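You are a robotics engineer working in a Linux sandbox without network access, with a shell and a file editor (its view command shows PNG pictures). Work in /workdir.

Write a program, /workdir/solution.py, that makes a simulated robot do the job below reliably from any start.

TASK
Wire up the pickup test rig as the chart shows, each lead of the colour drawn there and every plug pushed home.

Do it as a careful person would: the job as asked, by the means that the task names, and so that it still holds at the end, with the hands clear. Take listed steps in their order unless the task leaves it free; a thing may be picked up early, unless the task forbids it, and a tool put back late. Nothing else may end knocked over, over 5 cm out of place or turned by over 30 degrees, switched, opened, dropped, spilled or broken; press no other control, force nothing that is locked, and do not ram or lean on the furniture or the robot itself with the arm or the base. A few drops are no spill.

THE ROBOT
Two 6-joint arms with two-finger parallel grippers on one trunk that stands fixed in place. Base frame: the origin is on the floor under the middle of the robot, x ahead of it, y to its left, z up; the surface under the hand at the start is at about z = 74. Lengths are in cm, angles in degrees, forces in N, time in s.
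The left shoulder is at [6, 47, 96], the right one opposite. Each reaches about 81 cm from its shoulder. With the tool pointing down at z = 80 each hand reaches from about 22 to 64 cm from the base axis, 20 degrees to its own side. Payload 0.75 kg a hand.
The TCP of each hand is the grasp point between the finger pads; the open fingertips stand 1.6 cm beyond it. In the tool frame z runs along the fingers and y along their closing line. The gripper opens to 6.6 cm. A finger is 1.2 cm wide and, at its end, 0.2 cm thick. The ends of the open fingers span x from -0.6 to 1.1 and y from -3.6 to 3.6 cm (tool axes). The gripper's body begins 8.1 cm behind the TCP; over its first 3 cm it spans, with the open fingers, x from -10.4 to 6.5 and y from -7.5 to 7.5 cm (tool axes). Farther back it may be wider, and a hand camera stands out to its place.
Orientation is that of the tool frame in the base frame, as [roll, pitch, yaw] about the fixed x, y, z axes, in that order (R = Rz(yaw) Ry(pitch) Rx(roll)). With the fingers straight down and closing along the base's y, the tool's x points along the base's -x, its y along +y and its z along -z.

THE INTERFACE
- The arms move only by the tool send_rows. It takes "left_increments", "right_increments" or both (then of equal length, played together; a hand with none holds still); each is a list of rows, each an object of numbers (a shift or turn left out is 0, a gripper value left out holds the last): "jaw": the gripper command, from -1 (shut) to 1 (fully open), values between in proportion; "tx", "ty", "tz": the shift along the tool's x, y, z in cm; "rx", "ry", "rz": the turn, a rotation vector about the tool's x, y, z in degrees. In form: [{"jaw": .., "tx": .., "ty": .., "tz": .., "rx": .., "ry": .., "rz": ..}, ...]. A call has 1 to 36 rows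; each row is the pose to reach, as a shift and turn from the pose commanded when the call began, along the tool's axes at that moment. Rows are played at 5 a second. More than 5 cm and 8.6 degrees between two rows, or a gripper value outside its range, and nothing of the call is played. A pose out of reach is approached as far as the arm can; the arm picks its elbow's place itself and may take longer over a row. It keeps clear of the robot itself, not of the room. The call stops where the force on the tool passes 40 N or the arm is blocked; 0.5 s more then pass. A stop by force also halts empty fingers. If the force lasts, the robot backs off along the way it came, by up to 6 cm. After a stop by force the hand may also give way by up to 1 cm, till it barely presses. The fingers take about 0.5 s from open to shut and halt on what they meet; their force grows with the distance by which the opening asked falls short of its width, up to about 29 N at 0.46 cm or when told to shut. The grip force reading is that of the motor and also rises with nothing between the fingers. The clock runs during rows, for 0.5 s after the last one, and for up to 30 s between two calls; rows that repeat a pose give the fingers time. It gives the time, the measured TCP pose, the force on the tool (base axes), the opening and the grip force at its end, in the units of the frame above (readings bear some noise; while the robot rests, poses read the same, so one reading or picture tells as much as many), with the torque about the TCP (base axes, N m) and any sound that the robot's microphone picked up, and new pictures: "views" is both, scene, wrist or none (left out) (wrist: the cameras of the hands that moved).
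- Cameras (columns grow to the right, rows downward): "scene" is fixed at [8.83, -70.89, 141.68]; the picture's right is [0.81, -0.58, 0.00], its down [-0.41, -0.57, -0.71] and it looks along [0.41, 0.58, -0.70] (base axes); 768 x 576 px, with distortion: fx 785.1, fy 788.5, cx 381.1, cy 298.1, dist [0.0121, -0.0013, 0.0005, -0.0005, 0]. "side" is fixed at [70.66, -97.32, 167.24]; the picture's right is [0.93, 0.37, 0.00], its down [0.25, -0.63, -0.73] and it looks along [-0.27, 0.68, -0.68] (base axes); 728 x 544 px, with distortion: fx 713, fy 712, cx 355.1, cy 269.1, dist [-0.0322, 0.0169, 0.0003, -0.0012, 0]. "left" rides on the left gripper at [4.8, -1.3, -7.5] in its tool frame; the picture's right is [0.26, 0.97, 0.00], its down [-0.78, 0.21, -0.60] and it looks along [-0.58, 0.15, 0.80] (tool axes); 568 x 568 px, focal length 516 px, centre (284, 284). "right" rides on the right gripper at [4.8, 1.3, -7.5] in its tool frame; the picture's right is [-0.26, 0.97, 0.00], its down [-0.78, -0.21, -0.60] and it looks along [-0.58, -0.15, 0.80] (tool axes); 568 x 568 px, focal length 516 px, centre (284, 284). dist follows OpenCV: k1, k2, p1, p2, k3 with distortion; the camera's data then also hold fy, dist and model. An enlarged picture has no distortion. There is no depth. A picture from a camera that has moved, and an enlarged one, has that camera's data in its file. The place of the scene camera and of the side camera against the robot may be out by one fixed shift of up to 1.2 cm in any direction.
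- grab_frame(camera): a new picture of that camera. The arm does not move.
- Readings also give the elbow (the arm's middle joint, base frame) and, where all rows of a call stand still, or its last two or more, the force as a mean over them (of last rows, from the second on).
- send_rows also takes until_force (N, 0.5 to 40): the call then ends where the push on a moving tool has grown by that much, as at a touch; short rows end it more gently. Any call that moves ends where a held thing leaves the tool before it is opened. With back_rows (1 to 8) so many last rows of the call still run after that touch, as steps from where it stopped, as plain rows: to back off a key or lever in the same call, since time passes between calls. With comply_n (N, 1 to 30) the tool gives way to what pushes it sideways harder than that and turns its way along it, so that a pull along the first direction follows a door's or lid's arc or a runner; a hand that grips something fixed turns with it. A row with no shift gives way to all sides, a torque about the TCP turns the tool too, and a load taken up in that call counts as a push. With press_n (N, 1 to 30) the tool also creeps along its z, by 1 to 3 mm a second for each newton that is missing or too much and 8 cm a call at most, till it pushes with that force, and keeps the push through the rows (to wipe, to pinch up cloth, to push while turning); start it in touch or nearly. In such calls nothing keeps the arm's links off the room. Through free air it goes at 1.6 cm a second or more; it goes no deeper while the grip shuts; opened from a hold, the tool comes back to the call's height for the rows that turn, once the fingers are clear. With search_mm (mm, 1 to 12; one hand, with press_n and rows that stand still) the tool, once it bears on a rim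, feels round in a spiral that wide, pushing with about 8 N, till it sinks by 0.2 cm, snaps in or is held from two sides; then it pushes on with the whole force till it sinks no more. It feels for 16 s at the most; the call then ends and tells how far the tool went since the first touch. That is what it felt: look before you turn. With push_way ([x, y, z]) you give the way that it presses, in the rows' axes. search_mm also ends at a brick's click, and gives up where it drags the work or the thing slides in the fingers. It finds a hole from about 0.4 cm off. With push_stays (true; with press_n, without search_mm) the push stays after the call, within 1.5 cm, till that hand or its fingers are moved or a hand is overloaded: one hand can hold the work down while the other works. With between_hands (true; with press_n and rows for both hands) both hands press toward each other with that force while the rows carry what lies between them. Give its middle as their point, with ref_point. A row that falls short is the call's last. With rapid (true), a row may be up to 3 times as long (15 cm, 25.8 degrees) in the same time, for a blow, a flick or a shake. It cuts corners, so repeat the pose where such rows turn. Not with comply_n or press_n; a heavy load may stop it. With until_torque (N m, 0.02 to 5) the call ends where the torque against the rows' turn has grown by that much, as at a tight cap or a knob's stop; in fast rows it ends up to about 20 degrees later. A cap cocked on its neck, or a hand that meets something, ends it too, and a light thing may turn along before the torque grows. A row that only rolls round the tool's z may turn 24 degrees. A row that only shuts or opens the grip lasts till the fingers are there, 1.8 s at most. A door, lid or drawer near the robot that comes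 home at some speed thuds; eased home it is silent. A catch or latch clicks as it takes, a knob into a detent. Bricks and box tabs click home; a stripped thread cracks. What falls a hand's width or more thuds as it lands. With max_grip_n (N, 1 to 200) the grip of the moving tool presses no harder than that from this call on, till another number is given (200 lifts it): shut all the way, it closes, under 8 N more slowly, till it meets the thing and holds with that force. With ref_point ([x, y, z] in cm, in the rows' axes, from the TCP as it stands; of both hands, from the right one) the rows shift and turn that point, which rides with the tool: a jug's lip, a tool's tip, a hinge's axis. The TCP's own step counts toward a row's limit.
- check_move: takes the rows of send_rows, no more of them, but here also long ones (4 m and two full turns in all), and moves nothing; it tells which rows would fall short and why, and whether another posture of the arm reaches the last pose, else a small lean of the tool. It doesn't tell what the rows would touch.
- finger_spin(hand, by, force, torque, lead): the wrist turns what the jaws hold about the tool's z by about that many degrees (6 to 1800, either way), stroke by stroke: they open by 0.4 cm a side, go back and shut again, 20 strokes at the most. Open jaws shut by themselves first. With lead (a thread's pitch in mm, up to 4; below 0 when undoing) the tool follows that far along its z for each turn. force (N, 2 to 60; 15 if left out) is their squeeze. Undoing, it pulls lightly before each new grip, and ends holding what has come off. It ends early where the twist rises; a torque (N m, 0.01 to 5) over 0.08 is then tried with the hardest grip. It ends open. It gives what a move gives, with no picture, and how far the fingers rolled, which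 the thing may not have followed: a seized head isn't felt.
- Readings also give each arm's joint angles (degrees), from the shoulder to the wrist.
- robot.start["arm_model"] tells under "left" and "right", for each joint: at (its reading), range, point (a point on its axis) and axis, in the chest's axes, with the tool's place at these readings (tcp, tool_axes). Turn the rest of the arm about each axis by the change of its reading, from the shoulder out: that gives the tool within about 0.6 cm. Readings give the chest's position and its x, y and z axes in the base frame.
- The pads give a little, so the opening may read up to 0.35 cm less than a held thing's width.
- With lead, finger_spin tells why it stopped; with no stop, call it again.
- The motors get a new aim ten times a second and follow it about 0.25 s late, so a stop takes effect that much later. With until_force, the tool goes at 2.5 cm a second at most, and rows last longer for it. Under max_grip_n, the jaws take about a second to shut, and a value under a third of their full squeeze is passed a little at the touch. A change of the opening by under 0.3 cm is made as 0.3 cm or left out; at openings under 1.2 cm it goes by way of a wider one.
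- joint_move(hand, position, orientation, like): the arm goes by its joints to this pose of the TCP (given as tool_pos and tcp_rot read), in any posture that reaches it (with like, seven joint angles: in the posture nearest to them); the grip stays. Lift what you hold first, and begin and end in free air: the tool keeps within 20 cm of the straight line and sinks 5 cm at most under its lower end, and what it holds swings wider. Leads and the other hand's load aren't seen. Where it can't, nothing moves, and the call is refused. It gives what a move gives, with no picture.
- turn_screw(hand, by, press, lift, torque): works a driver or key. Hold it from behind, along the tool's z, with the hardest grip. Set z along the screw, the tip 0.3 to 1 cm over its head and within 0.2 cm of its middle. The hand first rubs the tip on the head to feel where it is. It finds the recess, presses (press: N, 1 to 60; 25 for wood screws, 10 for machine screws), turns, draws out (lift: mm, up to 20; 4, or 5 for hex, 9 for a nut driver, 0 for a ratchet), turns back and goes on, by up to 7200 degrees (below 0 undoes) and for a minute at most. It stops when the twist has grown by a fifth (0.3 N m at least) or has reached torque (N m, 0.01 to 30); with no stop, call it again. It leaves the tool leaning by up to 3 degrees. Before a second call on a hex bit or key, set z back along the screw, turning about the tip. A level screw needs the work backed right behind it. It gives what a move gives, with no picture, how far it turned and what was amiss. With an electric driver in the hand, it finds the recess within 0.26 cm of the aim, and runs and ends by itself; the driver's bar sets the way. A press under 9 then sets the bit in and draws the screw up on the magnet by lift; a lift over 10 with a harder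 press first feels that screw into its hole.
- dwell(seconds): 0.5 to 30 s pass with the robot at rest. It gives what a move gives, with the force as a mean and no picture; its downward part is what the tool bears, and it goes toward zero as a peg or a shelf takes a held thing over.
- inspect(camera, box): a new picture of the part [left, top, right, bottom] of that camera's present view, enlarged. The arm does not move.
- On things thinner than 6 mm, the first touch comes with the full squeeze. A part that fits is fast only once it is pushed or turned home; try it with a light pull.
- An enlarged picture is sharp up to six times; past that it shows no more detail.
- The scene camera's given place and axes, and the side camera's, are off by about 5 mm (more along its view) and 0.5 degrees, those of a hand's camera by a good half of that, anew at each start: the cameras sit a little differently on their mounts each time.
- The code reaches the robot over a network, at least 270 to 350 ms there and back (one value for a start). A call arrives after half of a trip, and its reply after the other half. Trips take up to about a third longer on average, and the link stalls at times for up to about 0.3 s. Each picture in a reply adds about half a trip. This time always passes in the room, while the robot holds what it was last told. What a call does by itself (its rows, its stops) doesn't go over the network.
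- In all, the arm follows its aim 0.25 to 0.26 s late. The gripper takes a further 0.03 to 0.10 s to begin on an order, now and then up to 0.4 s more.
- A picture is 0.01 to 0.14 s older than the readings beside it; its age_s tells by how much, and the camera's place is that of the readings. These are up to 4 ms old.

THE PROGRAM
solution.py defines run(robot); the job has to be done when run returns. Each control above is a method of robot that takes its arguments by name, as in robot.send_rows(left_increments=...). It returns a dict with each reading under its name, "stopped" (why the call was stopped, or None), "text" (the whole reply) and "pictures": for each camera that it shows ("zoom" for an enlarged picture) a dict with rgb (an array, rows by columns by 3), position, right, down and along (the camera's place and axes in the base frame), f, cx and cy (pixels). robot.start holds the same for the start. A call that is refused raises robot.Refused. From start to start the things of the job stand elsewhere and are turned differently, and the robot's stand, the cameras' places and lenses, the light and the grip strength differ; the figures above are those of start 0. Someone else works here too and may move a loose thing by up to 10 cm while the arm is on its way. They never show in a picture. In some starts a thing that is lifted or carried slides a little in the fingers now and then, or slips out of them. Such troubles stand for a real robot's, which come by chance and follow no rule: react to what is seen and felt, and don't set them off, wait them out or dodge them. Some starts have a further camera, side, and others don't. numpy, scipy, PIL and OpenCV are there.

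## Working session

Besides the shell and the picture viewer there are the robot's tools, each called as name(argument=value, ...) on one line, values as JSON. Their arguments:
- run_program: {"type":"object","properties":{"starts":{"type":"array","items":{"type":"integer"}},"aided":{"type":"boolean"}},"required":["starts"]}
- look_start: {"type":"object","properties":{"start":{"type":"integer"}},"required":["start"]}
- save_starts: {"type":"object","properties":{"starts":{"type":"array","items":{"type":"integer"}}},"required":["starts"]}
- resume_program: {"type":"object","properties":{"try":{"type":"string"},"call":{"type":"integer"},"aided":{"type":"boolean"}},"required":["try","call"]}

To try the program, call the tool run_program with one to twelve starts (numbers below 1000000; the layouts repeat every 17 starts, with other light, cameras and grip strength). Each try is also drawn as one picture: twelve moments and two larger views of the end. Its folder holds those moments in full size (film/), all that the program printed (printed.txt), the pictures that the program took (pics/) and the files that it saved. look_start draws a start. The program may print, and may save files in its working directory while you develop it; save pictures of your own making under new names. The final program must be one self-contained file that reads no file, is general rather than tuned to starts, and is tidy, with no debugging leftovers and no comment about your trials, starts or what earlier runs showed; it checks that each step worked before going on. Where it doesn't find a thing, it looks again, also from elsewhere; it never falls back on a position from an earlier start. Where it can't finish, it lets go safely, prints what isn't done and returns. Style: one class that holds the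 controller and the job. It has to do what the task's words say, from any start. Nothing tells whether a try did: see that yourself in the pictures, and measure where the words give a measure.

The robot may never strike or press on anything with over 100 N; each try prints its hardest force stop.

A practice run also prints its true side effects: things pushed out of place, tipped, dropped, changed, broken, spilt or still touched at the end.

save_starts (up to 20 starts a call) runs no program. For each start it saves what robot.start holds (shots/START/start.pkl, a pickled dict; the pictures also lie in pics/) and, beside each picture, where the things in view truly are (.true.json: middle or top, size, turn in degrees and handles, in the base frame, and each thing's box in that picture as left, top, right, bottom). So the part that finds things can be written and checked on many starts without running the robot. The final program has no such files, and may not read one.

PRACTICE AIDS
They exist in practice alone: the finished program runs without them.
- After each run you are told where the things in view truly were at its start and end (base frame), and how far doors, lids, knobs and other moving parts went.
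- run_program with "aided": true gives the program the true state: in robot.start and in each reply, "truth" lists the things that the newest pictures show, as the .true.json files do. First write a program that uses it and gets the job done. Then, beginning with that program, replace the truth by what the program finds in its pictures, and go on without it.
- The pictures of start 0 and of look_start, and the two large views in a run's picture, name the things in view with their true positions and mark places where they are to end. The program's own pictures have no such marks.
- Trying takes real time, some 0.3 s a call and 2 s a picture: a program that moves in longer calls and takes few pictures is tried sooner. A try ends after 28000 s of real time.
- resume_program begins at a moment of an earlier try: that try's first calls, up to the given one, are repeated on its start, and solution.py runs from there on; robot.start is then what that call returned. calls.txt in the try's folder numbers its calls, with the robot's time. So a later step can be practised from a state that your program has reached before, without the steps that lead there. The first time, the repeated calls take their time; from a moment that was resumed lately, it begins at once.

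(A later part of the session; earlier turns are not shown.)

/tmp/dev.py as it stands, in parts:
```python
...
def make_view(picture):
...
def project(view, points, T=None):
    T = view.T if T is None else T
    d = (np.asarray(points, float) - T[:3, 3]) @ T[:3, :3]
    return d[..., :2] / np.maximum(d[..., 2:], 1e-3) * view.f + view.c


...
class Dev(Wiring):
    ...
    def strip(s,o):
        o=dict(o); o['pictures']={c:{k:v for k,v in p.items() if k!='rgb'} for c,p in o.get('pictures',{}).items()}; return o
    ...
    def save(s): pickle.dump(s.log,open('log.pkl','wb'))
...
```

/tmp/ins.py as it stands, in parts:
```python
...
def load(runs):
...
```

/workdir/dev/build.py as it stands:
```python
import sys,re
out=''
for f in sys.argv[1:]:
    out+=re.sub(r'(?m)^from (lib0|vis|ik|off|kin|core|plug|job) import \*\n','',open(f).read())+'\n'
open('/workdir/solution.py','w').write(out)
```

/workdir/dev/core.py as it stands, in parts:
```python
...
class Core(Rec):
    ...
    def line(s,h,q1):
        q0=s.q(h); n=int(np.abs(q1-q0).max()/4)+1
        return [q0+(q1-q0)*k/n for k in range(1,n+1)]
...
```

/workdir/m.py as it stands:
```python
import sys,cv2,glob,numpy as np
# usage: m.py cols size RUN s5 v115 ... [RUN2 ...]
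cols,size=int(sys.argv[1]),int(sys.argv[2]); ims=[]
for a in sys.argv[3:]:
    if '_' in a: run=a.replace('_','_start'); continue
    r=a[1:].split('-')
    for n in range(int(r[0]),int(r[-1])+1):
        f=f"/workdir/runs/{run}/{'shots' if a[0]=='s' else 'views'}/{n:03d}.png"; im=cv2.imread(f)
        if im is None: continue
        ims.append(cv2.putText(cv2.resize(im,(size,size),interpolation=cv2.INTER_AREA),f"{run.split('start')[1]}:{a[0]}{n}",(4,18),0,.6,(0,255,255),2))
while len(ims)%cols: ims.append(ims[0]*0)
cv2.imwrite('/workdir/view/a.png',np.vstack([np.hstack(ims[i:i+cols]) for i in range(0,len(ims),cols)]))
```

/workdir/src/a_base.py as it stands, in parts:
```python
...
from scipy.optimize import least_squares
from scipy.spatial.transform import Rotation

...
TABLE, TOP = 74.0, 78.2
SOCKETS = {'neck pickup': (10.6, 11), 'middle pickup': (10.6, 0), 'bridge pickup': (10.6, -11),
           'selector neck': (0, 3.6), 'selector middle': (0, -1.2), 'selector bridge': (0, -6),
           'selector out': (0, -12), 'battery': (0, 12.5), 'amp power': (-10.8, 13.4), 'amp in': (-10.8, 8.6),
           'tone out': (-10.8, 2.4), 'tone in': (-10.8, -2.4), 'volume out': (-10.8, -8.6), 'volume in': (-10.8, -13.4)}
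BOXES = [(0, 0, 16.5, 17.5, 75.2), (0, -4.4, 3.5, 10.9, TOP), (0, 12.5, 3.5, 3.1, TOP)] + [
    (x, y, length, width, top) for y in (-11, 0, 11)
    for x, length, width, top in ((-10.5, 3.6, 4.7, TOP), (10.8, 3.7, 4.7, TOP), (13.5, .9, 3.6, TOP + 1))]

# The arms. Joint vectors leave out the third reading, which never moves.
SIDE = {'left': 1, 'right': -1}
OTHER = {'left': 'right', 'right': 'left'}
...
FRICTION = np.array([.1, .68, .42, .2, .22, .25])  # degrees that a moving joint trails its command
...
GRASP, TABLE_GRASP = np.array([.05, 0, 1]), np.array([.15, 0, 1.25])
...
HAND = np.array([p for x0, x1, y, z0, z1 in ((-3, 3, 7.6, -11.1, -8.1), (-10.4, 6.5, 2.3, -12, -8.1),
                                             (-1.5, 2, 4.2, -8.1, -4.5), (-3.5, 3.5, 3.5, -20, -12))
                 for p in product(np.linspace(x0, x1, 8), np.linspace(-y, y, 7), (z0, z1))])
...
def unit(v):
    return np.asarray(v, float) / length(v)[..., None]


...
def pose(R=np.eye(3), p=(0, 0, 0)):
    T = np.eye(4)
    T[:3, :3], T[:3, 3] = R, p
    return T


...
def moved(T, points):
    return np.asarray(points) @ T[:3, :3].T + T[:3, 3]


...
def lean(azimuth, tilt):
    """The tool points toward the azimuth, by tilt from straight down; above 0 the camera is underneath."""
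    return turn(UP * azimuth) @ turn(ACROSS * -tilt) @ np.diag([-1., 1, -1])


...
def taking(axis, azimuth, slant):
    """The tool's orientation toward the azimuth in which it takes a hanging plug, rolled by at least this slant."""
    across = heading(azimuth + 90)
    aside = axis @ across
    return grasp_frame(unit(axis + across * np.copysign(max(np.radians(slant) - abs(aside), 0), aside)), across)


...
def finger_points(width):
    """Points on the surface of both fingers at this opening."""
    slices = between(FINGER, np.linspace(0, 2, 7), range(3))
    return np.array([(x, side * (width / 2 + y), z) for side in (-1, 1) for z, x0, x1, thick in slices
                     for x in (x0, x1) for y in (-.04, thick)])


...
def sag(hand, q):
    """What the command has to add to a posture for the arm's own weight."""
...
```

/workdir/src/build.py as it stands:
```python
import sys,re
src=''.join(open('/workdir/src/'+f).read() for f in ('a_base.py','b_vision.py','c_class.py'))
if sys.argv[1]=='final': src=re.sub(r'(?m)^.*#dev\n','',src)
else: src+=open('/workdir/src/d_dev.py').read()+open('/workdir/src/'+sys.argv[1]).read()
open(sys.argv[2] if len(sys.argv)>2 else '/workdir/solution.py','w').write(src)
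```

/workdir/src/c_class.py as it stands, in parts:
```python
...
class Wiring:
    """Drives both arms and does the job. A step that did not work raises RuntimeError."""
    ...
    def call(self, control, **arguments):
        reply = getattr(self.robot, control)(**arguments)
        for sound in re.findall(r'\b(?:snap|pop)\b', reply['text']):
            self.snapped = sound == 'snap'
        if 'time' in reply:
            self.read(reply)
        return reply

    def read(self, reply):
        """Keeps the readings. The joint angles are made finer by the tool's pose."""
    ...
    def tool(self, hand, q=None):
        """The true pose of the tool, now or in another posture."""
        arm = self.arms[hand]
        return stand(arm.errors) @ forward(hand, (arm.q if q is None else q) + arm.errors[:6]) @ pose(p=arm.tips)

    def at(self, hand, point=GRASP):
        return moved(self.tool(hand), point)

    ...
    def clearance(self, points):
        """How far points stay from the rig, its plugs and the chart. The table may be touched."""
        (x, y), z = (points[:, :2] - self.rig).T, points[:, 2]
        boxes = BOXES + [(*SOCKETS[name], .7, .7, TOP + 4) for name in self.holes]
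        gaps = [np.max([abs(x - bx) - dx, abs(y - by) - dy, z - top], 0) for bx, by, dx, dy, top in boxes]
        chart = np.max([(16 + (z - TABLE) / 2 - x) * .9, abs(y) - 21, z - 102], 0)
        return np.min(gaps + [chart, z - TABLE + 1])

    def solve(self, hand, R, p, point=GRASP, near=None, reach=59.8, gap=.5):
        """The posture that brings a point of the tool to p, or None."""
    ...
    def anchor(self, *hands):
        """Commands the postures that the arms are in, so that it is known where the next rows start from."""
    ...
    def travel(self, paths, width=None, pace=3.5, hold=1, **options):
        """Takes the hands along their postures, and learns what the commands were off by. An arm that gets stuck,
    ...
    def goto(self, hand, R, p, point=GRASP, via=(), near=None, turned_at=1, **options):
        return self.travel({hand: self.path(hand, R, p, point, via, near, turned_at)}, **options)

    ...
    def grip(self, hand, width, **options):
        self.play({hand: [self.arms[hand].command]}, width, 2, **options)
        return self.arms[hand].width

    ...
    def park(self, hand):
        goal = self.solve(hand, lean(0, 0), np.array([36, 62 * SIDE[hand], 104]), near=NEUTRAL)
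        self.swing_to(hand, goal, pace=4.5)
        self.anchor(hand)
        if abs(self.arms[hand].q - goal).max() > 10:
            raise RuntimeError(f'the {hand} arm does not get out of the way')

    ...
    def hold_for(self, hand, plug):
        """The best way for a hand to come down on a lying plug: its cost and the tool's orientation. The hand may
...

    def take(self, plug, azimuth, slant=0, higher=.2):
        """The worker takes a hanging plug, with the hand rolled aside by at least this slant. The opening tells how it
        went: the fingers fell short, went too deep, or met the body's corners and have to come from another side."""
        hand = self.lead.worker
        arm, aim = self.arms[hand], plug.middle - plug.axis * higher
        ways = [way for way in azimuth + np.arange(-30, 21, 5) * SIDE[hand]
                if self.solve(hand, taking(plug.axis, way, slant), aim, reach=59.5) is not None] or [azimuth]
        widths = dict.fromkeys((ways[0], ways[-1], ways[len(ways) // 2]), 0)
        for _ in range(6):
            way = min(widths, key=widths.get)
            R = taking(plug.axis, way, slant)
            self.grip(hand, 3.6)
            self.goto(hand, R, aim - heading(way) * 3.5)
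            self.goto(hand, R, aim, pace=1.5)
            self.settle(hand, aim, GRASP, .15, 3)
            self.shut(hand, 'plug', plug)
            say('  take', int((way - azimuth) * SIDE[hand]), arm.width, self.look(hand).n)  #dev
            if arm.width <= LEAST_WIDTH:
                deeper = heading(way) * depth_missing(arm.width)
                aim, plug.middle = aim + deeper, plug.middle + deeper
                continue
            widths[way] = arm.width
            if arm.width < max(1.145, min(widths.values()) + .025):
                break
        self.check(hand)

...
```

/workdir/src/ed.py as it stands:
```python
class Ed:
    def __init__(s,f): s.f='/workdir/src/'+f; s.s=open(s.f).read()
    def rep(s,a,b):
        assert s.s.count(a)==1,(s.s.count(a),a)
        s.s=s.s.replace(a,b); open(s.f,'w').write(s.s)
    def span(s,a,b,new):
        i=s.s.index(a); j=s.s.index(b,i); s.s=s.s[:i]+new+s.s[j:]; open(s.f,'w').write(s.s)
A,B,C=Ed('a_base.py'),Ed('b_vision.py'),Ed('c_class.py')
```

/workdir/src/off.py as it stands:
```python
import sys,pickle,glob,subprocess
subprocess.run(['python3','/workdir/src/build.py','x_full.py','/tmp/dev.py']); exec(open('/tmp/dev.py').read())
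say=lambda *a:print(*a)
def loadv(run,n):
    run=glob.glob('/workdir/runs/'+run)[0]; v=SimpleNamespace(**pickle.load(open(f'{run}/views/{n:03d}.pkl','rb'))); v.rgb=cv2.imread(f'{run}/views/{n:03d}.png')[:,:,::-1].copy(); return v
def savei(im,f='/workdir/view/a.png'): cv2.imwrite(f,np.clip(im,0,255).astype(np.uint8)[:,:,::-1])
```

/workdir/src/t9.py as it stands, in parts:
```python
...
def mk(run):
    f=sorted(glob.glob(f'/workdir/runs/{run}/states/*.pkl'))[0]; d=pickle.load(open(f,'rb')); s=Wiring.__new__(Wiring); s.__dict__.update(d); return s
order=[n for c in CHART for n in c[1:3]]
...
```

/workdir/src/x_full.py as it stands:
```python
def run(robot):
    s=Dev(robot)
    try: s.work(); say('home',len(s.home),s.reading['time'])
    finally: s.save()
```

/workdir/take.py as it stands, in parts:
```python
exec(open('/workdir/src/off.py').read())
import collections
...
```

```bash
cd /workdir; python3 - <<'E'
import pickle,numpy as np
for run,c,h in (('054_start118',229,'right'),('046_start58',210,'right'),('046_start53',111,'left')):
  L=pickle.load(open(f'runs/{run}/log.pkl','rb'))
  for i in range(c-7,c+2):
    n,k,o=L[i]
    if 'time' in o:
        r=k.get(h+'_increments',[{}])
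        print(i,len(r),r[-1].get('jaw'),o[h+'_tool_pos'],o[h+'_tcp_rot'],o[h+'_contact_force'],o[h+'_gripper_width'],(o['stopped'] or '')[:30])
  print()
E
grep -B6 -A3 "^FAIL" runs/054_start118/say.txt | cut -c1-200 | head -30
```

```text
222 9 1.0 [39.93, -22.36, 98.46] [175.5, -24.7, -149.8] [-5.0, -3.0, -1.1] 6.59 
223 7 1.0 [49.24, -23.74, 97.35] [175.2, -14.3, -157.2] [-8.0, -4.1, -0.3] 6.59 
224 21 0.030303030303030276 [54.4, -29.3, 82.28] [-179.6, -43.6, 89.4] [-6.0, -0.1, 2.1] 3.4 
225 4 0.030303030303030276 [54.09, -29.44, 78.74] [-179.8, -43.1, 89.3] [0.5, -0.4, 1.8] 3.4 
226 2 None [54.43, -29.21, 77.58] [-178.4, -43.1, 87.8] [-6.0, -1.4, 5.9] 3.4 
227 2 None [54.37, -29.26, 77.5] [-177.9, -42.9, 87.2] [0.3, -0.5, 10.8] 3.4 
228 2 None [54.76, -29.22, 77.49] [-176.9, -43.0, 85.3] [-8.8, -0.7, 23.5] 3.4 
229 4 None [54.83, -29.28, 77.37] [-175.7, -42.5, 83.9] [-0.7, 0.2, 3.8] 3.4 stopped in row 4 (right hand):

203 7 1.0 [51.11, -21.2, 95.37] [-177.9, -8.5, -157.8] [-8.8, -5.1, -1.3] 6.57 
204 25 0.030303030303030276 [63.66, -15.06, 81.08] [179.8, -38.2, 68.5] [-6.9, -2.1, 0.8] 3.37 
205 4 -0.004378374587285294 [63.5, -15.07, 77.57] [179.6, -37.8, 69.9] [-5.7, -1.1, 3.2] 3.37 
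206 2 None [63.61, -15.03, 76.0] [179.6, -37.7, 69.9] [-8.7, -3.0, 2.2] 3.37 
207 2 None [63.88, -14.9, 75.94] [179.3, -38.0, 70.1] [-9.6, -4.0, 2.8] 3.37 
208 2 None [63.74, -14.99, 75.15] [-179.9, -37.6, 69.2] [-7.6, -2.0, 2.5] 3.37 
209 4 None [63.78, -15.02, 75.13] [-179.9, -37.6, 69.1] [-10.0, -5.5, 10.9] 3.46 
210 3 -1.0 [63.81, -14.95, 75.08] [-179.8, -37.9, 68.8] [-1.2, -0.7, 1.8] 2.24 stopped in row 1 (right hand):

104 7 1.0 [50.67, 26.67, 95.17] [-178.6, -8.2, 156.2] [-7.6, 3.2, -0.9] 6.6 
105 26 0.030303030303030276 [67.37, 23.61, 81.71] [178.5, -39.9, -62.6] [-8.5, 1.2, 2.1] 3.4 
106 4 0.030303030303030276 [67.37, 23.45, 78.08] [179.2, -39.4, -64.2] [-8.6, 1.4, 2.3] 3.4 
107 2 None [67.53, 23.37, 76.53] [179.3, -39.4, -64.4] [-8.1, 2.2, 2.1] 3.4 
108 2 None [67.48, 23.6, 76.47] [178.7, -39.1, -63.9] [-5.1, 0.4, -0.8] 3.4 
109 2 None [67.71, 23.41, 75.81] [179.3, -39.5, -64.3] [-10.9, 1.9, 2.1] 3.4 
110 4 None [67.65, 23.44, 75.45] [178.8, -39.7, -63.9] [-12.3, 3.1, 10.6] 3.44 
111 3 -1.0 [67.67, 23.52, 75.44] [178.6, -39.7, -63.7] [-6.3, 1.3, 1.0] 2.68 stopped in row 1 (left hand): 

  table views [92, 93, 94]
  found [([53.48, -27.94, 74.6 ], [-0.07, 1., 0. ], 0.6), ([56.59, -28.23, 74.6 ], [0.63, 0.78, 0. ], 0.59)]
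  option -9.0 [53.48 -27.94 74.6 ] right
  pick view 95 [([-0.07, 0.02, 0. ], 0.58)]
  pick view 96 [([0.01, 0., 0. ], 0.58)]
   TEXT ['stopped in row 4 (right hand): the force on the tool passed its limit at 40 N (the readings are from after the']
FAIL stopped in row 4 (right hand): the force on the tool passed its limit at 40 N (the readings are from after the stop); the commanded pose is now the measured one call 229 [2.18, 3.4]
  shot 3
 step green [] [] None None call 238 t 631.8
  table views [97, 98, 99]
```

```bash
cd /workdir; python3 m.py 4 380 054_118 v92-99
```

```text
(no output)
```

View /workdir/view/a.png

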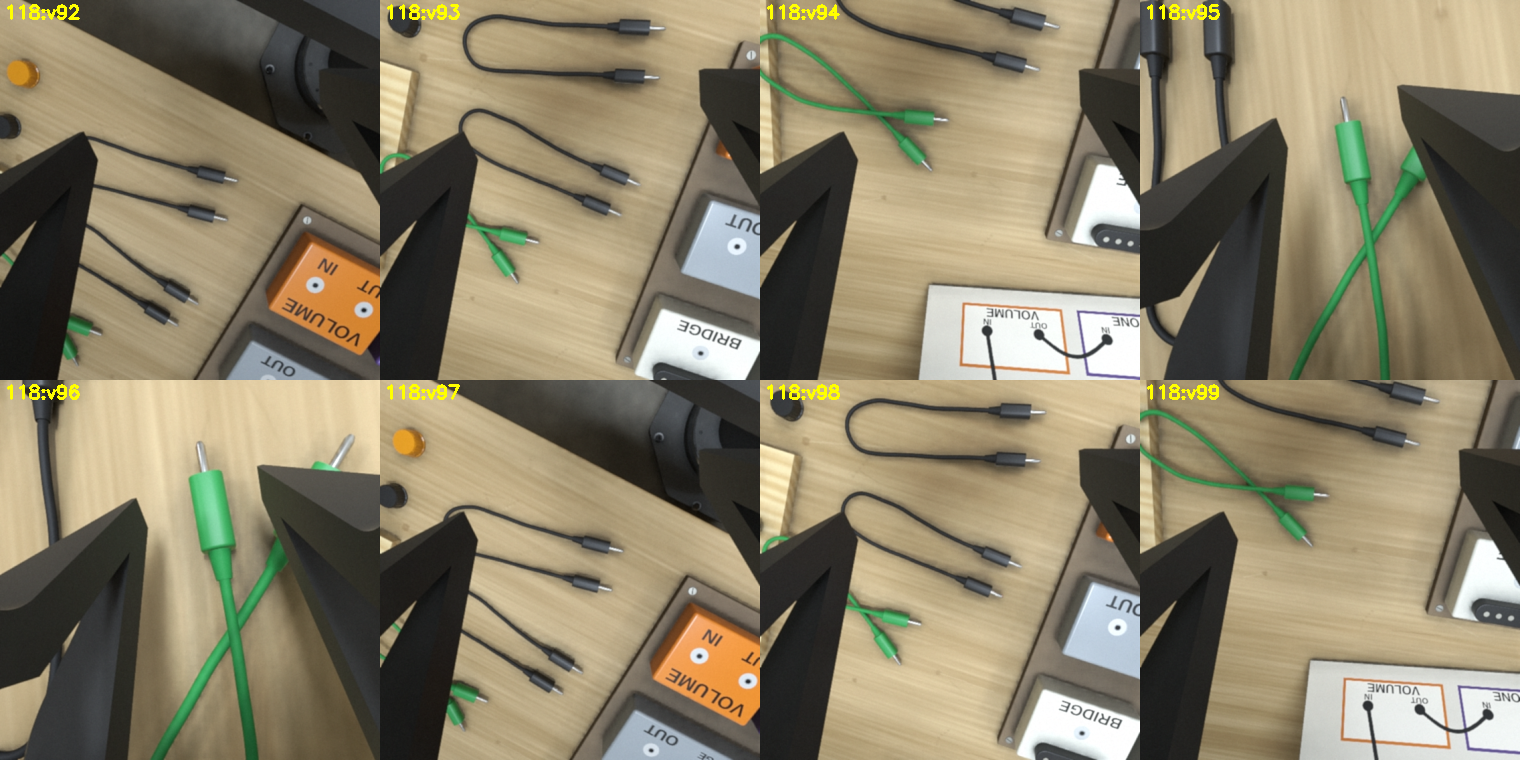

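```bash
cd /workdir; python3 - <<'E'
import pickle,glob,numpy as np,json
for f in sorted(glob.glob('runs/054_*/log.pkl')):
    L=pickle.load(open(f,'rb')); T={}
    for n,k,o in L[:30]:
        for t in o.get('truth') or []:
            T.setdefault(t['name'],t)
    if f.endswith('118/log.pkl'):
        for t in T.values():
            if 'lead' not in t['name'] and 'plug' not in t['name']: print({k:v for k,v in t.items() if k not in('box','boxes')})
    print(f[14:17],[(t['name'][:14],[round(x) for x in (t.get('middle') or t.get('top'))[:2]],t.get('size')) for t in T.values() if not any(w in t['name'] for w in('lead','plug','socket','chart','table'))][:8])
E
```

```text
102 []
103 []
104 []
107 []
109 []
111 []
113 []
115 []
117 []
118 []
48/ []
58/ []
```

```bash
cd /workdir; ls shots | tr '\n' ' '; python3 - <<'E'
import glob,json
f=sorted(glob.glob('shots/0/**/*.true.json',recursive=True)); print(f)
d=json.load(open(f[0])); print(type(d))
for t in (d if isinstance(d,list) else d.get('things',d)): print(str(t)[:170])
E
```

```text
0 1 10 1009 1026 11 12 13 14 15 16 2 26 3 36 4 43 5 53 6 60 7 70 77 8 87 9 ['shots/0/pics/000_left.true.json', 'shots/0/pics/000_right.true.json', 'shots/0/pics/000_scene.true.json', 'shots/0/pics/000_side.true.json']
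<class 'dict'>
{'name': 'blue lead', 'centre': [56.1, 25.7, 74.3], 'corners': [[53.5, 18.9, 74.6], [57.5, 18.6, 74.6], [58.0, 31.5, 74.2], [55.2, 31.5, 74.2]], 'top_z': 74.6, 'box': [37
{'name': 'blue plug', 'centre': [57.3, 16.3, 74.6], 'size': [1.2, 1.2, 5.0], 'yaw': 131.0, 'tilt': 90, 'foot_top_z': [74.0, 75.2], 'box': [323, 288, 377, 309]}
{'name': 'blue plug', 'centre': [53.3, 16.6, 74.6], 'size': [1.2, 1.2, 5.0], 'yaw': 42.0, 'tilt': 90, 'foot_top_z': [74.0, 75.2], 'box': [340, 252, 397, 275]}
{'name': 'yellow lead', 'centre': [49.8, 27.4, 74.3], 'corners': [[45.4, 21.6, 74.6], [49.1, 20.2, 74.6], [53.4, 31.9, 74.2], [50.6, 33.2, 74.2]], 'top_z': 74.6, 'box': [
{'name': 'yellow plug', 'centre': [48.3, 18.0, 74.6], 'size': [1.2, 1.2, 5.0], 'yaw': 95.0, 'tilt': 90, 'foot_top_z': [74.0, 75.2], 'box': [382, 200, 432, 234]}
{'name': 'yellow plug', 'centre': [44.5, 19.4, 74.6], 'size': [1.2, 1.2, 5.0], 'yaw': 102.0, 'tilt': 90, 'foot_top_z': [74.0, 75.2], 'box': [419, 159, 470, 197]}
{'name': 'red lead', 'centre': [38.0, 26.2, 74.3], 'corners': [[34.8, 19.7, 74.6], [38.8, 19.0, 74.6], [40.5, 31.2, 74.2], [37.4, 31.8, 74.2]], 'top_z': 74.6, 'box': [476
{'name': 'red plug', 'centre': [38.4, 16.9, 74.6], 'size': [1.2, 1.2, 4.6], 'yaw': 130.0, 'tilt': 90, 'foot_top_z': [74.0, 75.2], 'box': [418, 70, 479, 106]}
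{'name': 'red plug', 'centre': [34.5, 17.6, 74.6], 'size': [1.2, 1.2, 4.6], 'yaw': 126.0, 'tilt': 90, 'foot_top_z': [74.0, 75.2], 'box': [455, 7, 519, 48]}
{'name': 'black lead', 'centre': [24.3, 25.5, 74.3], 'corners': [[22.2, 31.0, 74.2], [22.6, 18.4, 74.6], [26.6, 18.5, 74.6], [25.1, 31.6, 74.2]], 'top_z': 74.6}
{'name': 'black plug', 'centre': [26.7, 16.2, 74.6], 'size': [1.2, 1.2, 5.0], 'yaw': 141.0, 'tilt': 90, 'foot_top_z': [74.0, 75.2]}
{'name': 'black plug', 'centre': [22.7, 16.1, 74.6], 'size': [1.2, 1.2, 5.0], 'yaw': 122.0, 'tilt': 90, 'foot_top_z': [74.0, 75.2]}
{'name': 'green lead', 'centre': [58.6, -40.0, 74.3], 'corners': [[53.0, -35.4, 74.6], [60.4, -45.4, 74.2], [62.9, -43.9, 74.2], [56.3, -33.1, 74.6]], 'top_z': 74.6}
{'name': 'green plug', 'centre': [54.9, -31.2, 74.6], 'size': [1.2, 1.2, 5.0], 'yaw': 82.0, 'tilt': 90, 'foot_top_z': [74.0, 75.2]}
{'name': 'green plug', 'centre': [51.7, -33.5, 74.6], 'size': [1.2, 1.2, 5.0], 'yaw': 170.0, 'tilt': 90, 'foot_top_z': [74.0, 75.2]}
{'name': 'black lead', 'centre': [44.2, -41.9, 74.3], 'corners': [[40.6, -35.6, 74.6], [43.9, -47.6, 74.2], [46.8, -47.0, 74.2], [44.5, -34.6, 74.6]], 'top_z': 74.6}
```

```bash
cd /workdir; python3 - <<'E'
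import glob,json
for s in range(17):
    T={}
    for f in sorted(glob.glob(f'shots/{s}/pics/*.true.json')):
        d=json.load(open(f))
        for t in d['things']:
            T[(t['name'],tuple(t.get('centre',[])))]=t
    rig=[t for t in T.values() if 'rig' in t['name']]
    if s==0: print({t['name'] for t in T.values()})
    ry=rig[0]['centre'][1] if rig else 0
    out=[]
    for t in T.values():
        if not any(w in t['name'] for w in('lead','plug','socket','chart','table','rig','pickup','selector','amp','tone','volume','battery')) or 'knob' in t['name']:
            c=t['centre']; z=t.get('foot_top_z',[0,t.get('top_z',0)])[1]
            out.append(f"{t['name'][:10]}({c[0]:.0f},{c[1]:.0f},h{z-74:.1f})")
    ys=[t['centre'][1] for t in T.values() if 'plug' in t['name']]
    print(s,round(ry),'plugs y',round(min(ys)),round(max(ys)),' '.join(out))
E
```

```text
{'green lead', 'red lead', 'black plug', 'yellow lead', 'black lead', 'yellow plug', 'blue plug', 'red plug', 'green plug', 'blue lead'}
0 0 plugs y -34 19 
1 0 plugs y -25 27 
2 0 plugs y -28 24 
3 0 plugs y -12 41 
4 0 plugs y -20 30 
5 0 plugs y -27 26 
6 0 plugs y -17 35 
7 0 plugs y -14 37 
8 0 plugs y -26 25 
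9 0 plugs y -31 26 
10 0 plugs y -23 31 
11 0 plugs y -30 26 
12 0 plugs y -20 36 
13 0 plugs y -22 31 
14 0 plugs y -29 26 
15 0 plugs y -17 33 
16 0 plugs y -28 30 
```

View /workdir/runs/054_start118/film.png

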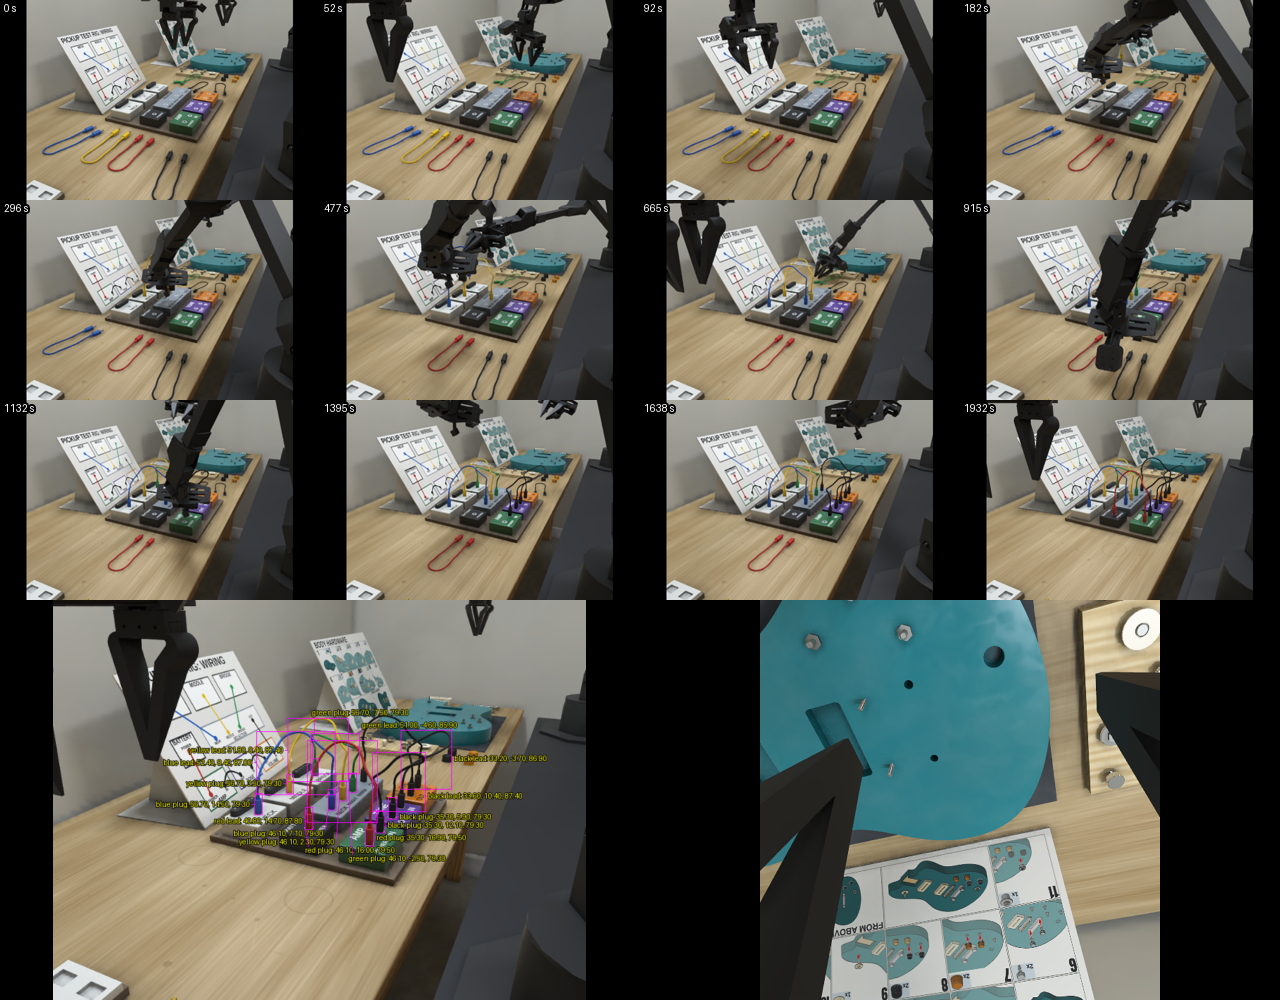

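```bash
cd /workdir; cat > /tmp/top.py <<'E'
exec(open('/workdir/src/off.py').read())
import glob,pickle
ims=[]
for run in ['054_start118','054_start102','054_start104','054_start109','054_start113','054_start115']:
    st=pickle.load(open(sorted(glob.glob(f'runs/{run}/states/*.pkl'))[0],'rb')); rig=st['rig']
    L=pickle.load(open(f'runs/{run}/log.pkl','rb'))
    X,Y=np.meshgrid(np.arange(30,-30,-.15),np.arange(-15,-70,-.15),indexing='ij')
    P=np.stack([X+rig[0],Y+rig[1],X*0+75.5],-1).reshape(-1,3)
    out=np.zeros((len(P),3),np.uint8)
    vs=[]
    # fixed camera first
    ns=[int(x) for l in open(f'runs/{run}/say.txt') if 'table views' in l for x in re.findall(r'\d+',l)]
    for n in ns:
        v=loadv(run,n)
        if v.hand!='right': continue
        uv=project(v,P); ok=(uv>0).all(1)&(uv<567).all(1)&(uv[:,0]<420)
        uv=uv.astype(int); ok&=~((uv[:,1]>190)&(uv[:,0]<150)&(uv[:,1]>190+(130-uv[:,0])*.5))
        new=ok&(out.sum(1)==0); out[new]=v.rgb[uv[new,1],uv[new,0]]
    im=np.ascontiguousarray(out.reshape(*X.shape,3)[:,:,::-1])
    for y in (-30,-40,-50): c=int((-15-y)/.15); cv2.line(im,(c,0),(c,399),(0,0,255),1)
    cv2.line(im,(0,200),(366,200),(0,0,255),1); cv2.putText(im,f'{run[9:]} {rig.round(0)}',(3,15),0,.5,(0,255,255),1); ims.append(im)
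cv2.imwrite('view/a.png',np.vstack([np.hstack(ims[:3]),np.hstack(ims[3:])]))
E
python3 /tmp/top.py
```

```text
(no output)
```

View /workdir/view/a.png

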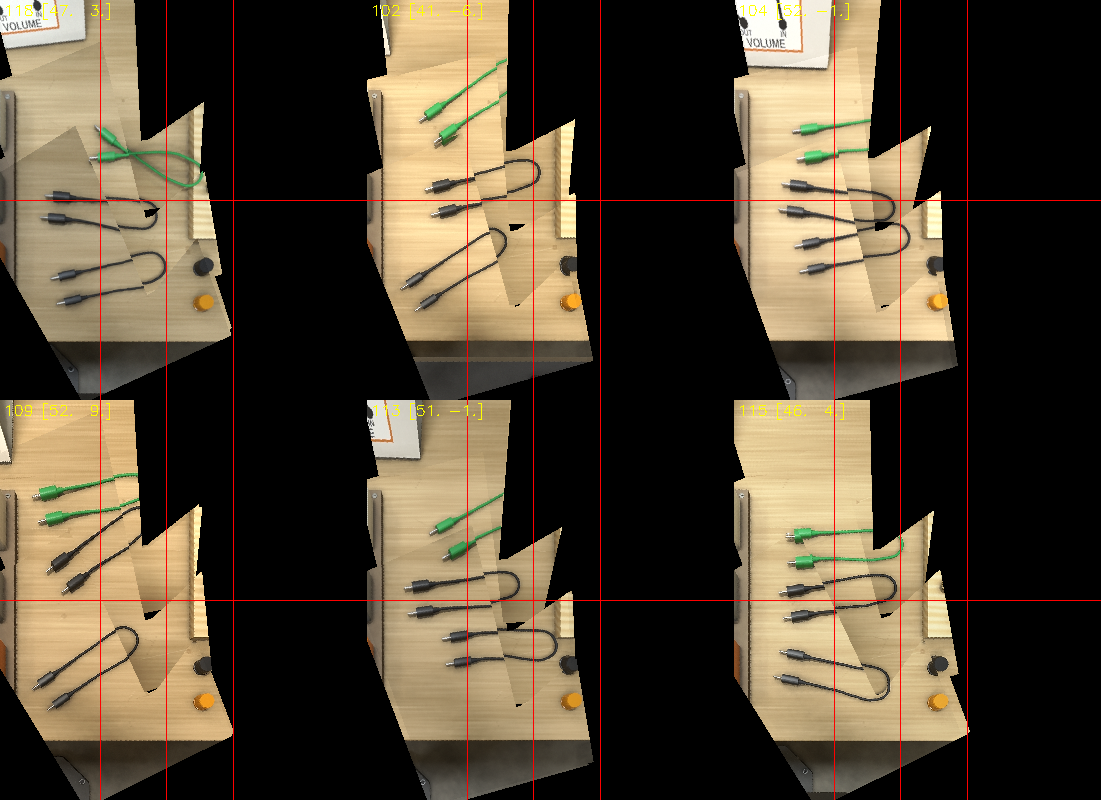

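```bash
cd /workdir; cat > /tmp/top2.py <<'E'
exec(open('/workdir/src/off.py').read())
import glob,pickle
ims=[]
for s in (3,7,12):
    S=pickle.load(open(f'shots/{s}/start.pkl','rb'))
    run={3:'054_start107',7:'054_start109',12:'054_start48'}[s]
for s,run in ((7,'054_start109'),(14,'054_start48'),(16,'054_start118')):
    S=pickle.load(open(f'shots/{s}/start.pkl','rb'))
    st=pickle.load(open(sorted(glob.glob(f'runs/{run}/states/*.pkl'))[0],'rb')); rig=st['rig']
    X,Y=np.meshgrid(np.arange(35,-30,-.2),np.arange(85,-85,-.2),indexing='ij')
    P=np.stack([X+rig[0],Y+rig[1],X*0+75],-1).reshape(-1,3)
    cam='side' if 'side' in S['pictures'] else 'scene'
    v=make_view(S['pictures'][cam]); uv=project(v,P); H,W=v.rgb.shape[:2]
    ok=(uv>0).all(1)&(uv[:,0]<W-1)&(uv[:,1]<H-1); out=np.zeros((len(P),3),np.uint8); uv=uv.astype(int); out[ok]=v.rgb[uv[ok,1],uv[ok,0]]
    im=np.ascontiguousarray(out.reshape(*X.shape,3)[:,:,::-1])
    for y in (60,50,40,-40,-50): c=int((85-y)/.2); cv2.line(im,(c,0),(c,399),(0,0,255),1)
    ims.append(im)
cv2.imwrite('view/a.png',np.vstack(ims))
E
python3 /tmp/top2.py
```

```text
(no output)
```

View /workdir/view/a.png

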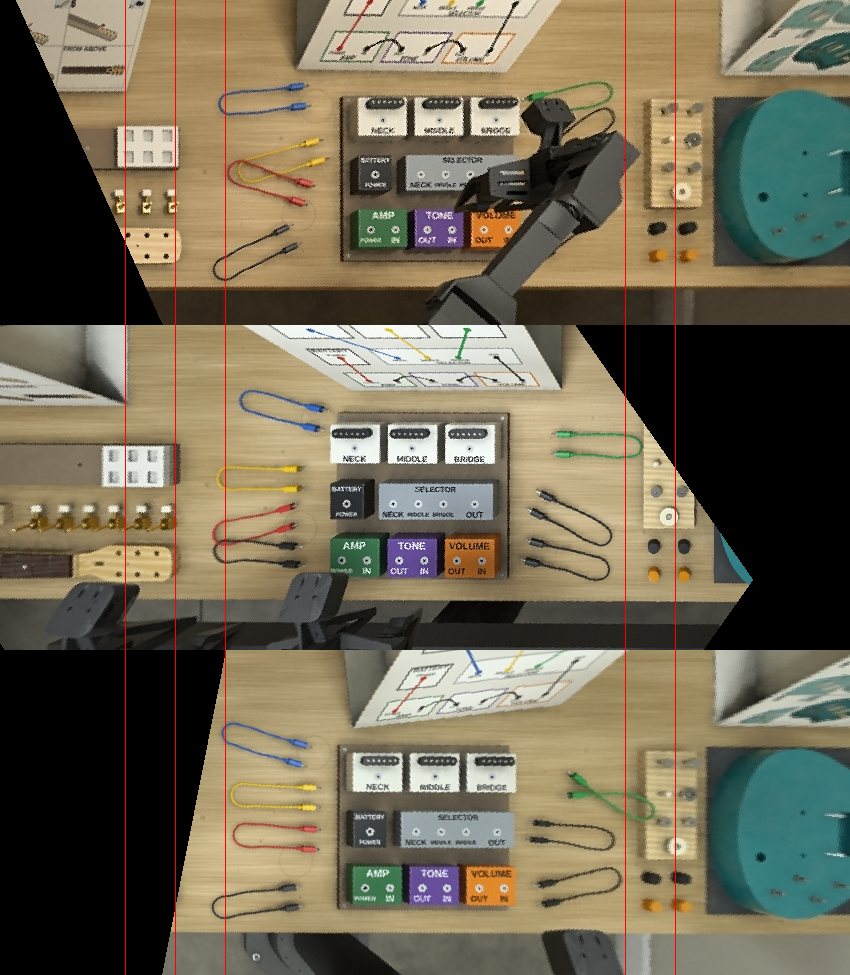

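```bash
cd /workdir/src; python3 - <<'E'
from ed import *
A.rep('''BOXES = [(0, 0, 16.5, 17.5, 75.2), (0, -4.4, 3.5, 10.9, TOP), (0, 12.5, 3.5, 3.1, TOP)] + [
    (x, y, length, width, top) for y in (-11, 0, 11)
    for x, length, width, top in ((-10.5, 3.6, 4.7, TOP), (10.8, 3.7, 4.7, TOP), (13.5, .9, 3.6, TOP + 1))]
''','''BOXES = [(0, 0, 16.5, 17.5, 75.2), (0, -4.4, 3.5, 10.9, TOP), (0, 12.5, 3.5, 3.1, TOP)] + [
    (x, y, length, width, top) for y in (-11, 0, 11)
    for x, length, width, top in ((-10.5, 3.6, 4.7, TOP), (10.8, 3.7, 4.7, TOP), (13.5, .9, 3.6, TOP + 1))]
NEIGHBOURS = [(0, -64.5, 18, 20, 77), (-3, 69, 14, 20, 77)]  # the work that lies on the bench to either side
''')
C.rep('''        """How far points stay from the rig, its plugs and the chart. The table may be touched."""''','''        """How far points stay from the rig, its plugs, its neighbours and the chart. The table may be touched."""''')
C.rep("boxes = BOXES + [(*SOCKETS","boxes = BOXES + NEIGHBOURS + [(*SOCKETS")
E
python3 build.py x_full.py; cd /workdir; cat src/off.py; cat > /tmp/holds.py <<'E'
exec(open('/workdir/src/off.py').read())
import glob,pickle,ast
seen=set(); NB=list(NEIGHBOURS)
for d in sorted(glob.glob('runs/05[0-4]_*')+glob.glob('runs/04[3-6]_*'),reverse=True):
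    s=int(d.split('start')[1].split('_')[0]) if d.split('start')[1].split('_')[0].isdigit() else None
    if s is None or s%17 in seen or not glob.glob(d+'/states/*.pkl') or 'home 14' not in open(d+'/say.txt').read(): continue
    seen.add(s%17)
    st=pickle.load(open(sorted(glob.glob(d+'/states/*.pkl'))[0],'rb'))
    w=Wiring.__new__(Wiring); w.__dict__.update(st)
    for l in open(d+'/say.txt'):
        if l.startswith('=='): col=re.search(r"colour='(\w+)'",l).group(1); side=re.search(r"side='(\w+)'",l).group(1); wk=re.search(r"worker='(\w+)'",l).group(1); w.lead.helper=OTHER[wk]; w.lead.worker=wk
        if l.startswith('  found'):
            for m,a,sc in ast.literal_eval(re.sub(r'(\d\.?) +\]',r'\1]',l[8:].strip())):
                p=SimpleNamespace(middle=np.array(m),axis=unit(np.array(a)))
                if abs(m[1]-w.rig[1])<27.5: continue
                NEIGHBOURS[:]=[]; c0=w.hold_for(side,p)[0]; NEIGHBOURS[:]=NB; c1=w.hold_for(side,p)[0]
                print(s%17,col,(p.middle[:2]-w.rig).round(1),a[:2],round(c0,1),round(c1,1),'<<<' if c0!=c1 else '')
print(seen)
E
python3 /tmp/holds.py
```

```text
import sys,pickle,glob,subprocess
subprocess.run(['python3','/workdir/src/build.py','x_full.py','/tmp/dev.py']); exec(open('/tmp/dev.py').read())
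say=lambda *a:print(*a)
def loadv(run,n):
    run=glob.glob('/workdir/runs/'+run)[0]; v=SimpleNamespace(**pickle.load(open(f'{run}/views/{n:03d}.pkl','rb'))); v.rgb=cv2.imread(f'{run}/views/{n:03d}.png')[:,:,::-1].copy(); return v
def savei(im,f='/workdir/view/a.png'): cv2.imwrite(f,np.clip(im,0,255).astype(np.uint8)[:,:,::-1])
7 black [-9.8 29.1] [0.44, -0.9] 0.0 0.0 
14 green [  8.8 -28. ] [0.03, 1.0] 0.0 0.0 
14 green [ 12.8 -28.1] [0.02, 1.0] 0.0 0.0 
14 red [-2.  27.6] [0.46, -0.89] 0.0 0.0 
16 green [  6.9 -31.1] [-0.07, 1.0] 0.0 3.5 <<<
16 green [ 10.1 -31.4] [0.63, 0.78] 0.0 0.5 <<<
16 green [  7.  -31.1] [-0.07, 1.0] 0.0 3.5 <<<
16 green [ 10.1 -31.4] [0.63, 0.78] 0.0 0.5 <<<
15 black [-11.7 -27.7] [-0.53, 0.85] 0.0 0.0 
15 black [-11.6 -27.7] [-0.54, 0.84] 0.0 0.0 
13 red [-0.4 27.7] [0.32, -0.95] 0.0 0.0 
11 yellow [ 8.6 27.6] [0.18, -0.98] 0.0 0.0 
11 green [  8.3 -28.6] [-0.47, 0.89] 0.5 0.5 
11 black [ -4.9 -28.8] [-0.15, 0.99] 0.0 0.0 
11 black [ -8.8 -29.4] [-0.15, 0.99] 0.0 0.0 
11 black [ -4.9 -28.8] [-0.15, 0.99] 0.0 0.0 
11 black [ -8.8 -29.4] [-0.15, 0.99] 0.0 0.0 
9 green [  8.8 -29.3] [-0.17, 0.99] 0.0 0.0 
9 green [  4.9 -30. ] [-0.18, 0.98] 0.0 2.0 <<<
5 blue [11.1 28.1] [-0.22, -0.98] 1.0 1.0 
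5 black [-9.7 27.5] [0.19, -0.98] 0.0 0.0 
1 red [-5.2 28.2] [-0.26, -0.96] 0.0 0.0 
12 green [ 11.9 -29.1] [0.18, 0.98] 0.0 0.0 
12 green [  8.  -28.3] [0.19, 0.98] 0.0 0.0 
6 black [ -4.4 -28.4] [-0.13, 0.99] 4.0 4.0 
6 black [ -8.3 -28.8] [-0.1, 1.0] 4.0 4.0 
6 black [ -8.3 -28.8] [-0.1, 0.99] 0.0 0.0 
6 black [ -4.4 -28.4] [-0.13, 0.99] 0.0 0.0 
{0, 1, 2, 4, 5, 6, 7, 8, 9, 10, 11, 12, 13, 14, 15, 16}
```

```bash
cd /workdir; cat > /tmp/gap.py <<'E'
exec(open('/workdir/src/off.py').read())
from scipy.spatial import cKDTree
DENSE=np.array([p for x0, x1, y, z0, z1 in ((-3, 3, 7.6, -11.1, -8.1), (-10.4, 6.5, 2.3, -12, -8.1),(-1.5, 2, 4.2, -8.1, -4.5), (-3.5, 3.5, 3.5, -20, -12))
                 for p in product(np.linspace(x0, x1, 8), np.linspace(-y, y, 7), (z0, z1))])
out=[]
for d in sorted(glob.glob('runs/054_*')+glob.glob('runs/050_*')+glob.glob('runs/046_*')):
    if not glob.glob(d+'/states/*.pkl'): continue
    st=pickle.load(open(sorted(glob.glob(d+'/states/*.pkl'))[0],'rb'))
    w=Wiring.__new__(Wiring); w.__dict__.update(st); L=pickle.load(open(d+'/log.pkl','rb'))
    for l in open(d+'/say.txt'):
        if l.startswith('  take'):
            n=int(l.split()[-1]); v=pickle.load(open(f'{d}/views/{n:03d}.pkl','rb')); c=v['call']
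            while c>=len(L) or 'time' not in L[c][2]: c-=1
            w.read(L[c][2]); h=v['hand']
            A=moved(w.tool(h),np.r_[HAND,finger_points(3.6)]); B=moved(w.tool(OTHER[h]),np.r_[HAND,finger_points(.2)])
            dd=cKDTree(B).query(A)[0]; out.append((dd.min(),d[5:],n,l.strip(),dd.argmin()<len(HAND)))
out.sort(); print(len(out),np.percentile([o[0] for o in out],[5,25,50,75]))
for o in out[:25]: print(round(o[0],1),*o[1:])
E
python3 /tmp/gap.py
```

```text
416 [1.52 1.85 2.05 2.3 ]
0.4 054_start109 342 take -25 0.0 342 False
0.4 054_start109 337 take -25 0.0 337 True
0.5 054_start109 343 take -25 0.0 343 False
0.8 054_start111 112 take 20 1.22 112 False
1.0 054_start104 242 take -30 0.84 242 True
1.0 054_start113 235 take -30 0.79 235 False
1.1 054_start115 328 take -30 1.05 328 False
1.2 054_start115 296 take -30 1.09 296 False
1.3 050_start58 280 take -10 1.09 280 False
1.3 050_start53 255 take -30 0.96 255 True
1.3 054_start109 352 take -25 1.12 352 False
1.3 050_start45 235 take -30 0.78 235 False
1.3 054_start111 113 take -5 1.1 113 False
1.4 054_start58 191 take 20 1.22 191 True
1.4 050_start50 289 take 15 1.1 289 False
1.4 050_start58 277 take -10 0.53 277 False
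1.5 054_start113 114 take 20 1.19 114 False
1.5 054_start113 115 take -5 1.08 115 True
1.5 054_start48 117 take -5 1.08 117 True
1.5 046_start48 205 take -30 1.16 205 False
1.5 054_start104 62 take -30 1.21 62 True
1.5 054_start113 113 take -30 1.19 113 True
1.6 050_start59 88 take -30 1.1 88 False
1.6 054_start103 261 take -30 1.19 261 True
1.6 054_start104 64 take -5 1.08 64 True
```

```bash
cd /workdir; grep -c "^  take" runs/05[0-4]*/say.txt | awk -F: '{s+=$2} END{print s}'; grep -h "^  take" runs/05[0-4]*/say.txt runs/046*/say.txt | awk '{print $2}' | sort -n | uniq -c | tr '\n' ';'; grep -B3 -A2 "^  take 0 " runs/05[0-4]*/say.txt runs/046*/say.txt | cut -c1-200 | head -30
```

```text
306
    239 -30;     13 -25;     11 -20;      6 -15;      4 -10;     24 -5;      2 0;      1 5;     68 15;     48 20;runs/054_start109/say.txt-  hanging [214, 215] [([0.4, -0.81, 0.67], [-0., -0.04, -1. ], 0.72)]
runs/054_start109/say.txt-  take -20 1.22 216
runs/054_start109/say.txt-  take 20 1.22 217
runs/054_start109/say.txt:  take 0 1.22 218
runs/054_start109/say.txt-   slide 0.5 moved [-0.01 0.06 0.2 ] slip 0.0 1.33 2.6 220
runs/054_start109/say.txt-   slide 0.7 moved [-0.02 0.07 0.26] slip 0.0 1.33 3.0 221
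--
runs/054_start109/say.txt-  take -20 0.0 265
runs/054_start109/say.txt-  take -20 1.16 266
runs/054_start109/say.txt-  take 20 1.19 267
runs/054_start109/say.txt:  take 0 1.22 268
runs/054_start109/say.txt-  take -20 1.16 269
runs/054_start109/say.txt-   slide 0.5 moved [-0.09 0.07 0.12] slip 0.0 1.29 3.8 271
```

```bash
cd /workdir/src; python3 - <<'E'
from ed import *
C.rep('''    def take(self, plug, azimuth, slant=0, higher=.2):''','''    def gets_at(self, hand, R, p):
        """Whether a hand can grasp at p without touching the other one."""
        ours = moved(pose(R, p - R @ GRASP), np.r_[HAND, finger_points(3.6)])
        theirs = moved(self.tool(OTHER[hand]), np.r_[HAND, finger_points(.2)])
        return self.solve(hand, R, p, reach=59.5) is not None and cdist(ours, theirs).min() > .7

    def take(self, plug, azimuth, slant=0, higher=.2):''')
C.rep('''                if self.solve(hand, taking(plug.axis, way, slant), aim, reach=59.5) is not None] or [azimuth]
''','''                if self.gets_at(hand, taking(plug.axis, way, slant), aim)]
        if not ways:
            raise RuntimeError('the plug hangs where it cannot be taken')
''')
C.rep('''            R = taking(plug.axis, way, slant)
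            self.grip(hand, 3.6)
''','''            R = taking(plug.axis, way, slant)
            if not self.gets_at(hand, R, aim):
                break
            self.grip(hand, 3.6)
''')
A.rep('''from scipy.spatial.transform import Rotation''','''from scipy.spatial.distance import cdist
from scipy.spatial.transform import Rotation''')
E
cat > x_anchor.py <<'E'
class X(Dev):
    SHOTS=False
    def res(s,h,tag):
        a=s.arms[h]; say(tag,'residual',a.command-a.q-sag(h,a.q)-a.way*FRICTION,'t',s.reading['time'],s.at(h))
    def work(s):
        for h in SIDE: s.park(h)
        s.rig=np.array([46.,0]); h='left'
        s.goto(h,lean(0,0),np.array([45,40,95.])); s.res(h,'normal')
        s.goto(h,lean(0,0),np.array([40,42,100.])); s.res(h,'normal')
        a=s.arms[h]
        # beyond the arm's reach
        r=s.call('send_rows',left_increments=[{'tx':-4*k} for k in range(1,10)]); say(r['text'][-300:]); say('before',s.at(h)); s.anchor(h); s.res(h,'anchored')
        s.goto(h,lean(0,0),np.array([45,40,95.])); s.res(h,'after')
        s.goto(h,lean(0,0),np.array([40,42,100.])); s.res(h,'after')
        q=a.q.copy(); q[5]=178
        s.travel({h:np.linspace(a.q,q,40)[1:]}); s.res(h,'limit')
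        s.park(h); s.goto(h,lean(0,0),np.array([45,40,95.])); s.res(h,'after')
def run(robot):
    s=X(robot)
    try: s.work()
    finally: s.save()
E
python3 build.py x_anchor.py
```

```text
(no output)
```

run_program(starts=[0], aided=true)

```text
start 0: the program ran to its end; ended at 41 s after 14 calls; force stops 0; side effects: none; picture: runs/055_start0/film.png
truly, at the start (base frame, cm): blue lead middle [56.1, 25.7, 74.3]; blue plug middle [57.3, 16.3, 74.6], turned 131.0 degrees; blue plug middle [53.3, 16.6, 74.6], turned 42.0 degrees; yellow lead middle [49.8, 27.4, 74.3]; yellow plug middle [48.3, 18.0, 74.6], turned 95.0 degrees; yellow plug middle [44.5, 19.4, 74.6], turned 102.0 degrees; red lead middle [38.0, 26.2, 74.3]; red plug middle [38.4, 16.9, 74.6], turned 130.0 degrees; red plug middle [34.5, 17.6, 74.6], turned 126.0 degrees; black lead middle [24.3, 25.5, 74.3]; black plug middle [26.7, 16.2, 74.6], turned 141.0 degrees; black plug middle [22.7, 16.1, 74.6], turned 122.0 degrees; green lead middle [58.6, -40.0, 74.3]; green plug middle [54.9, -31.2, 74.6], turned 82.0 degrees; green plug middle [51.7, -33.5, 74.6], turned 170.0 degrees; black lead middle [44.2, -41.9, 74.3]
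truly, at the end (base frame, cm): blue lead middle [56.1, 25.7, 74.3]; blue plug middle [57.3, 16.3, 74.6], turned 131.0 degrees; blue plug middle [53.3, 16.6, 74.6], turned 42.0 degrees; yellow lead middle [49.8, 27.4, 74.3]; yellow plug middle [48.3, 18.0, 74.6], turned 95.0 degrees; yellow plug middle [44.5, 19.4, 74.6], turned 102.0 degrees; red lead middle [38.0, 26.2, 74.3]; red plug middle [38.4, 16.9, 74.6], turned 130.0 degrees; red plug middle [34.5, 17.6, 74.6], turned 126.0 degrees; black lead middle [24.3, 25.5, 74.3]; black plug middle [26.7, 16.2, 74.6], turned 141.0 degrees; black plug middle [22.7, 16.1, 74.6], turned 122.0 degrees; green lead middle [58.6, -40.0, 74.3]; green plug middle [54.9, -31.2, 74.6], turned 82.0 degrees; green plug middle [51.7, -33.5, 74.6], turned 170.0 degrees; black lead middle [44.2, -41.9, 74.3]
```

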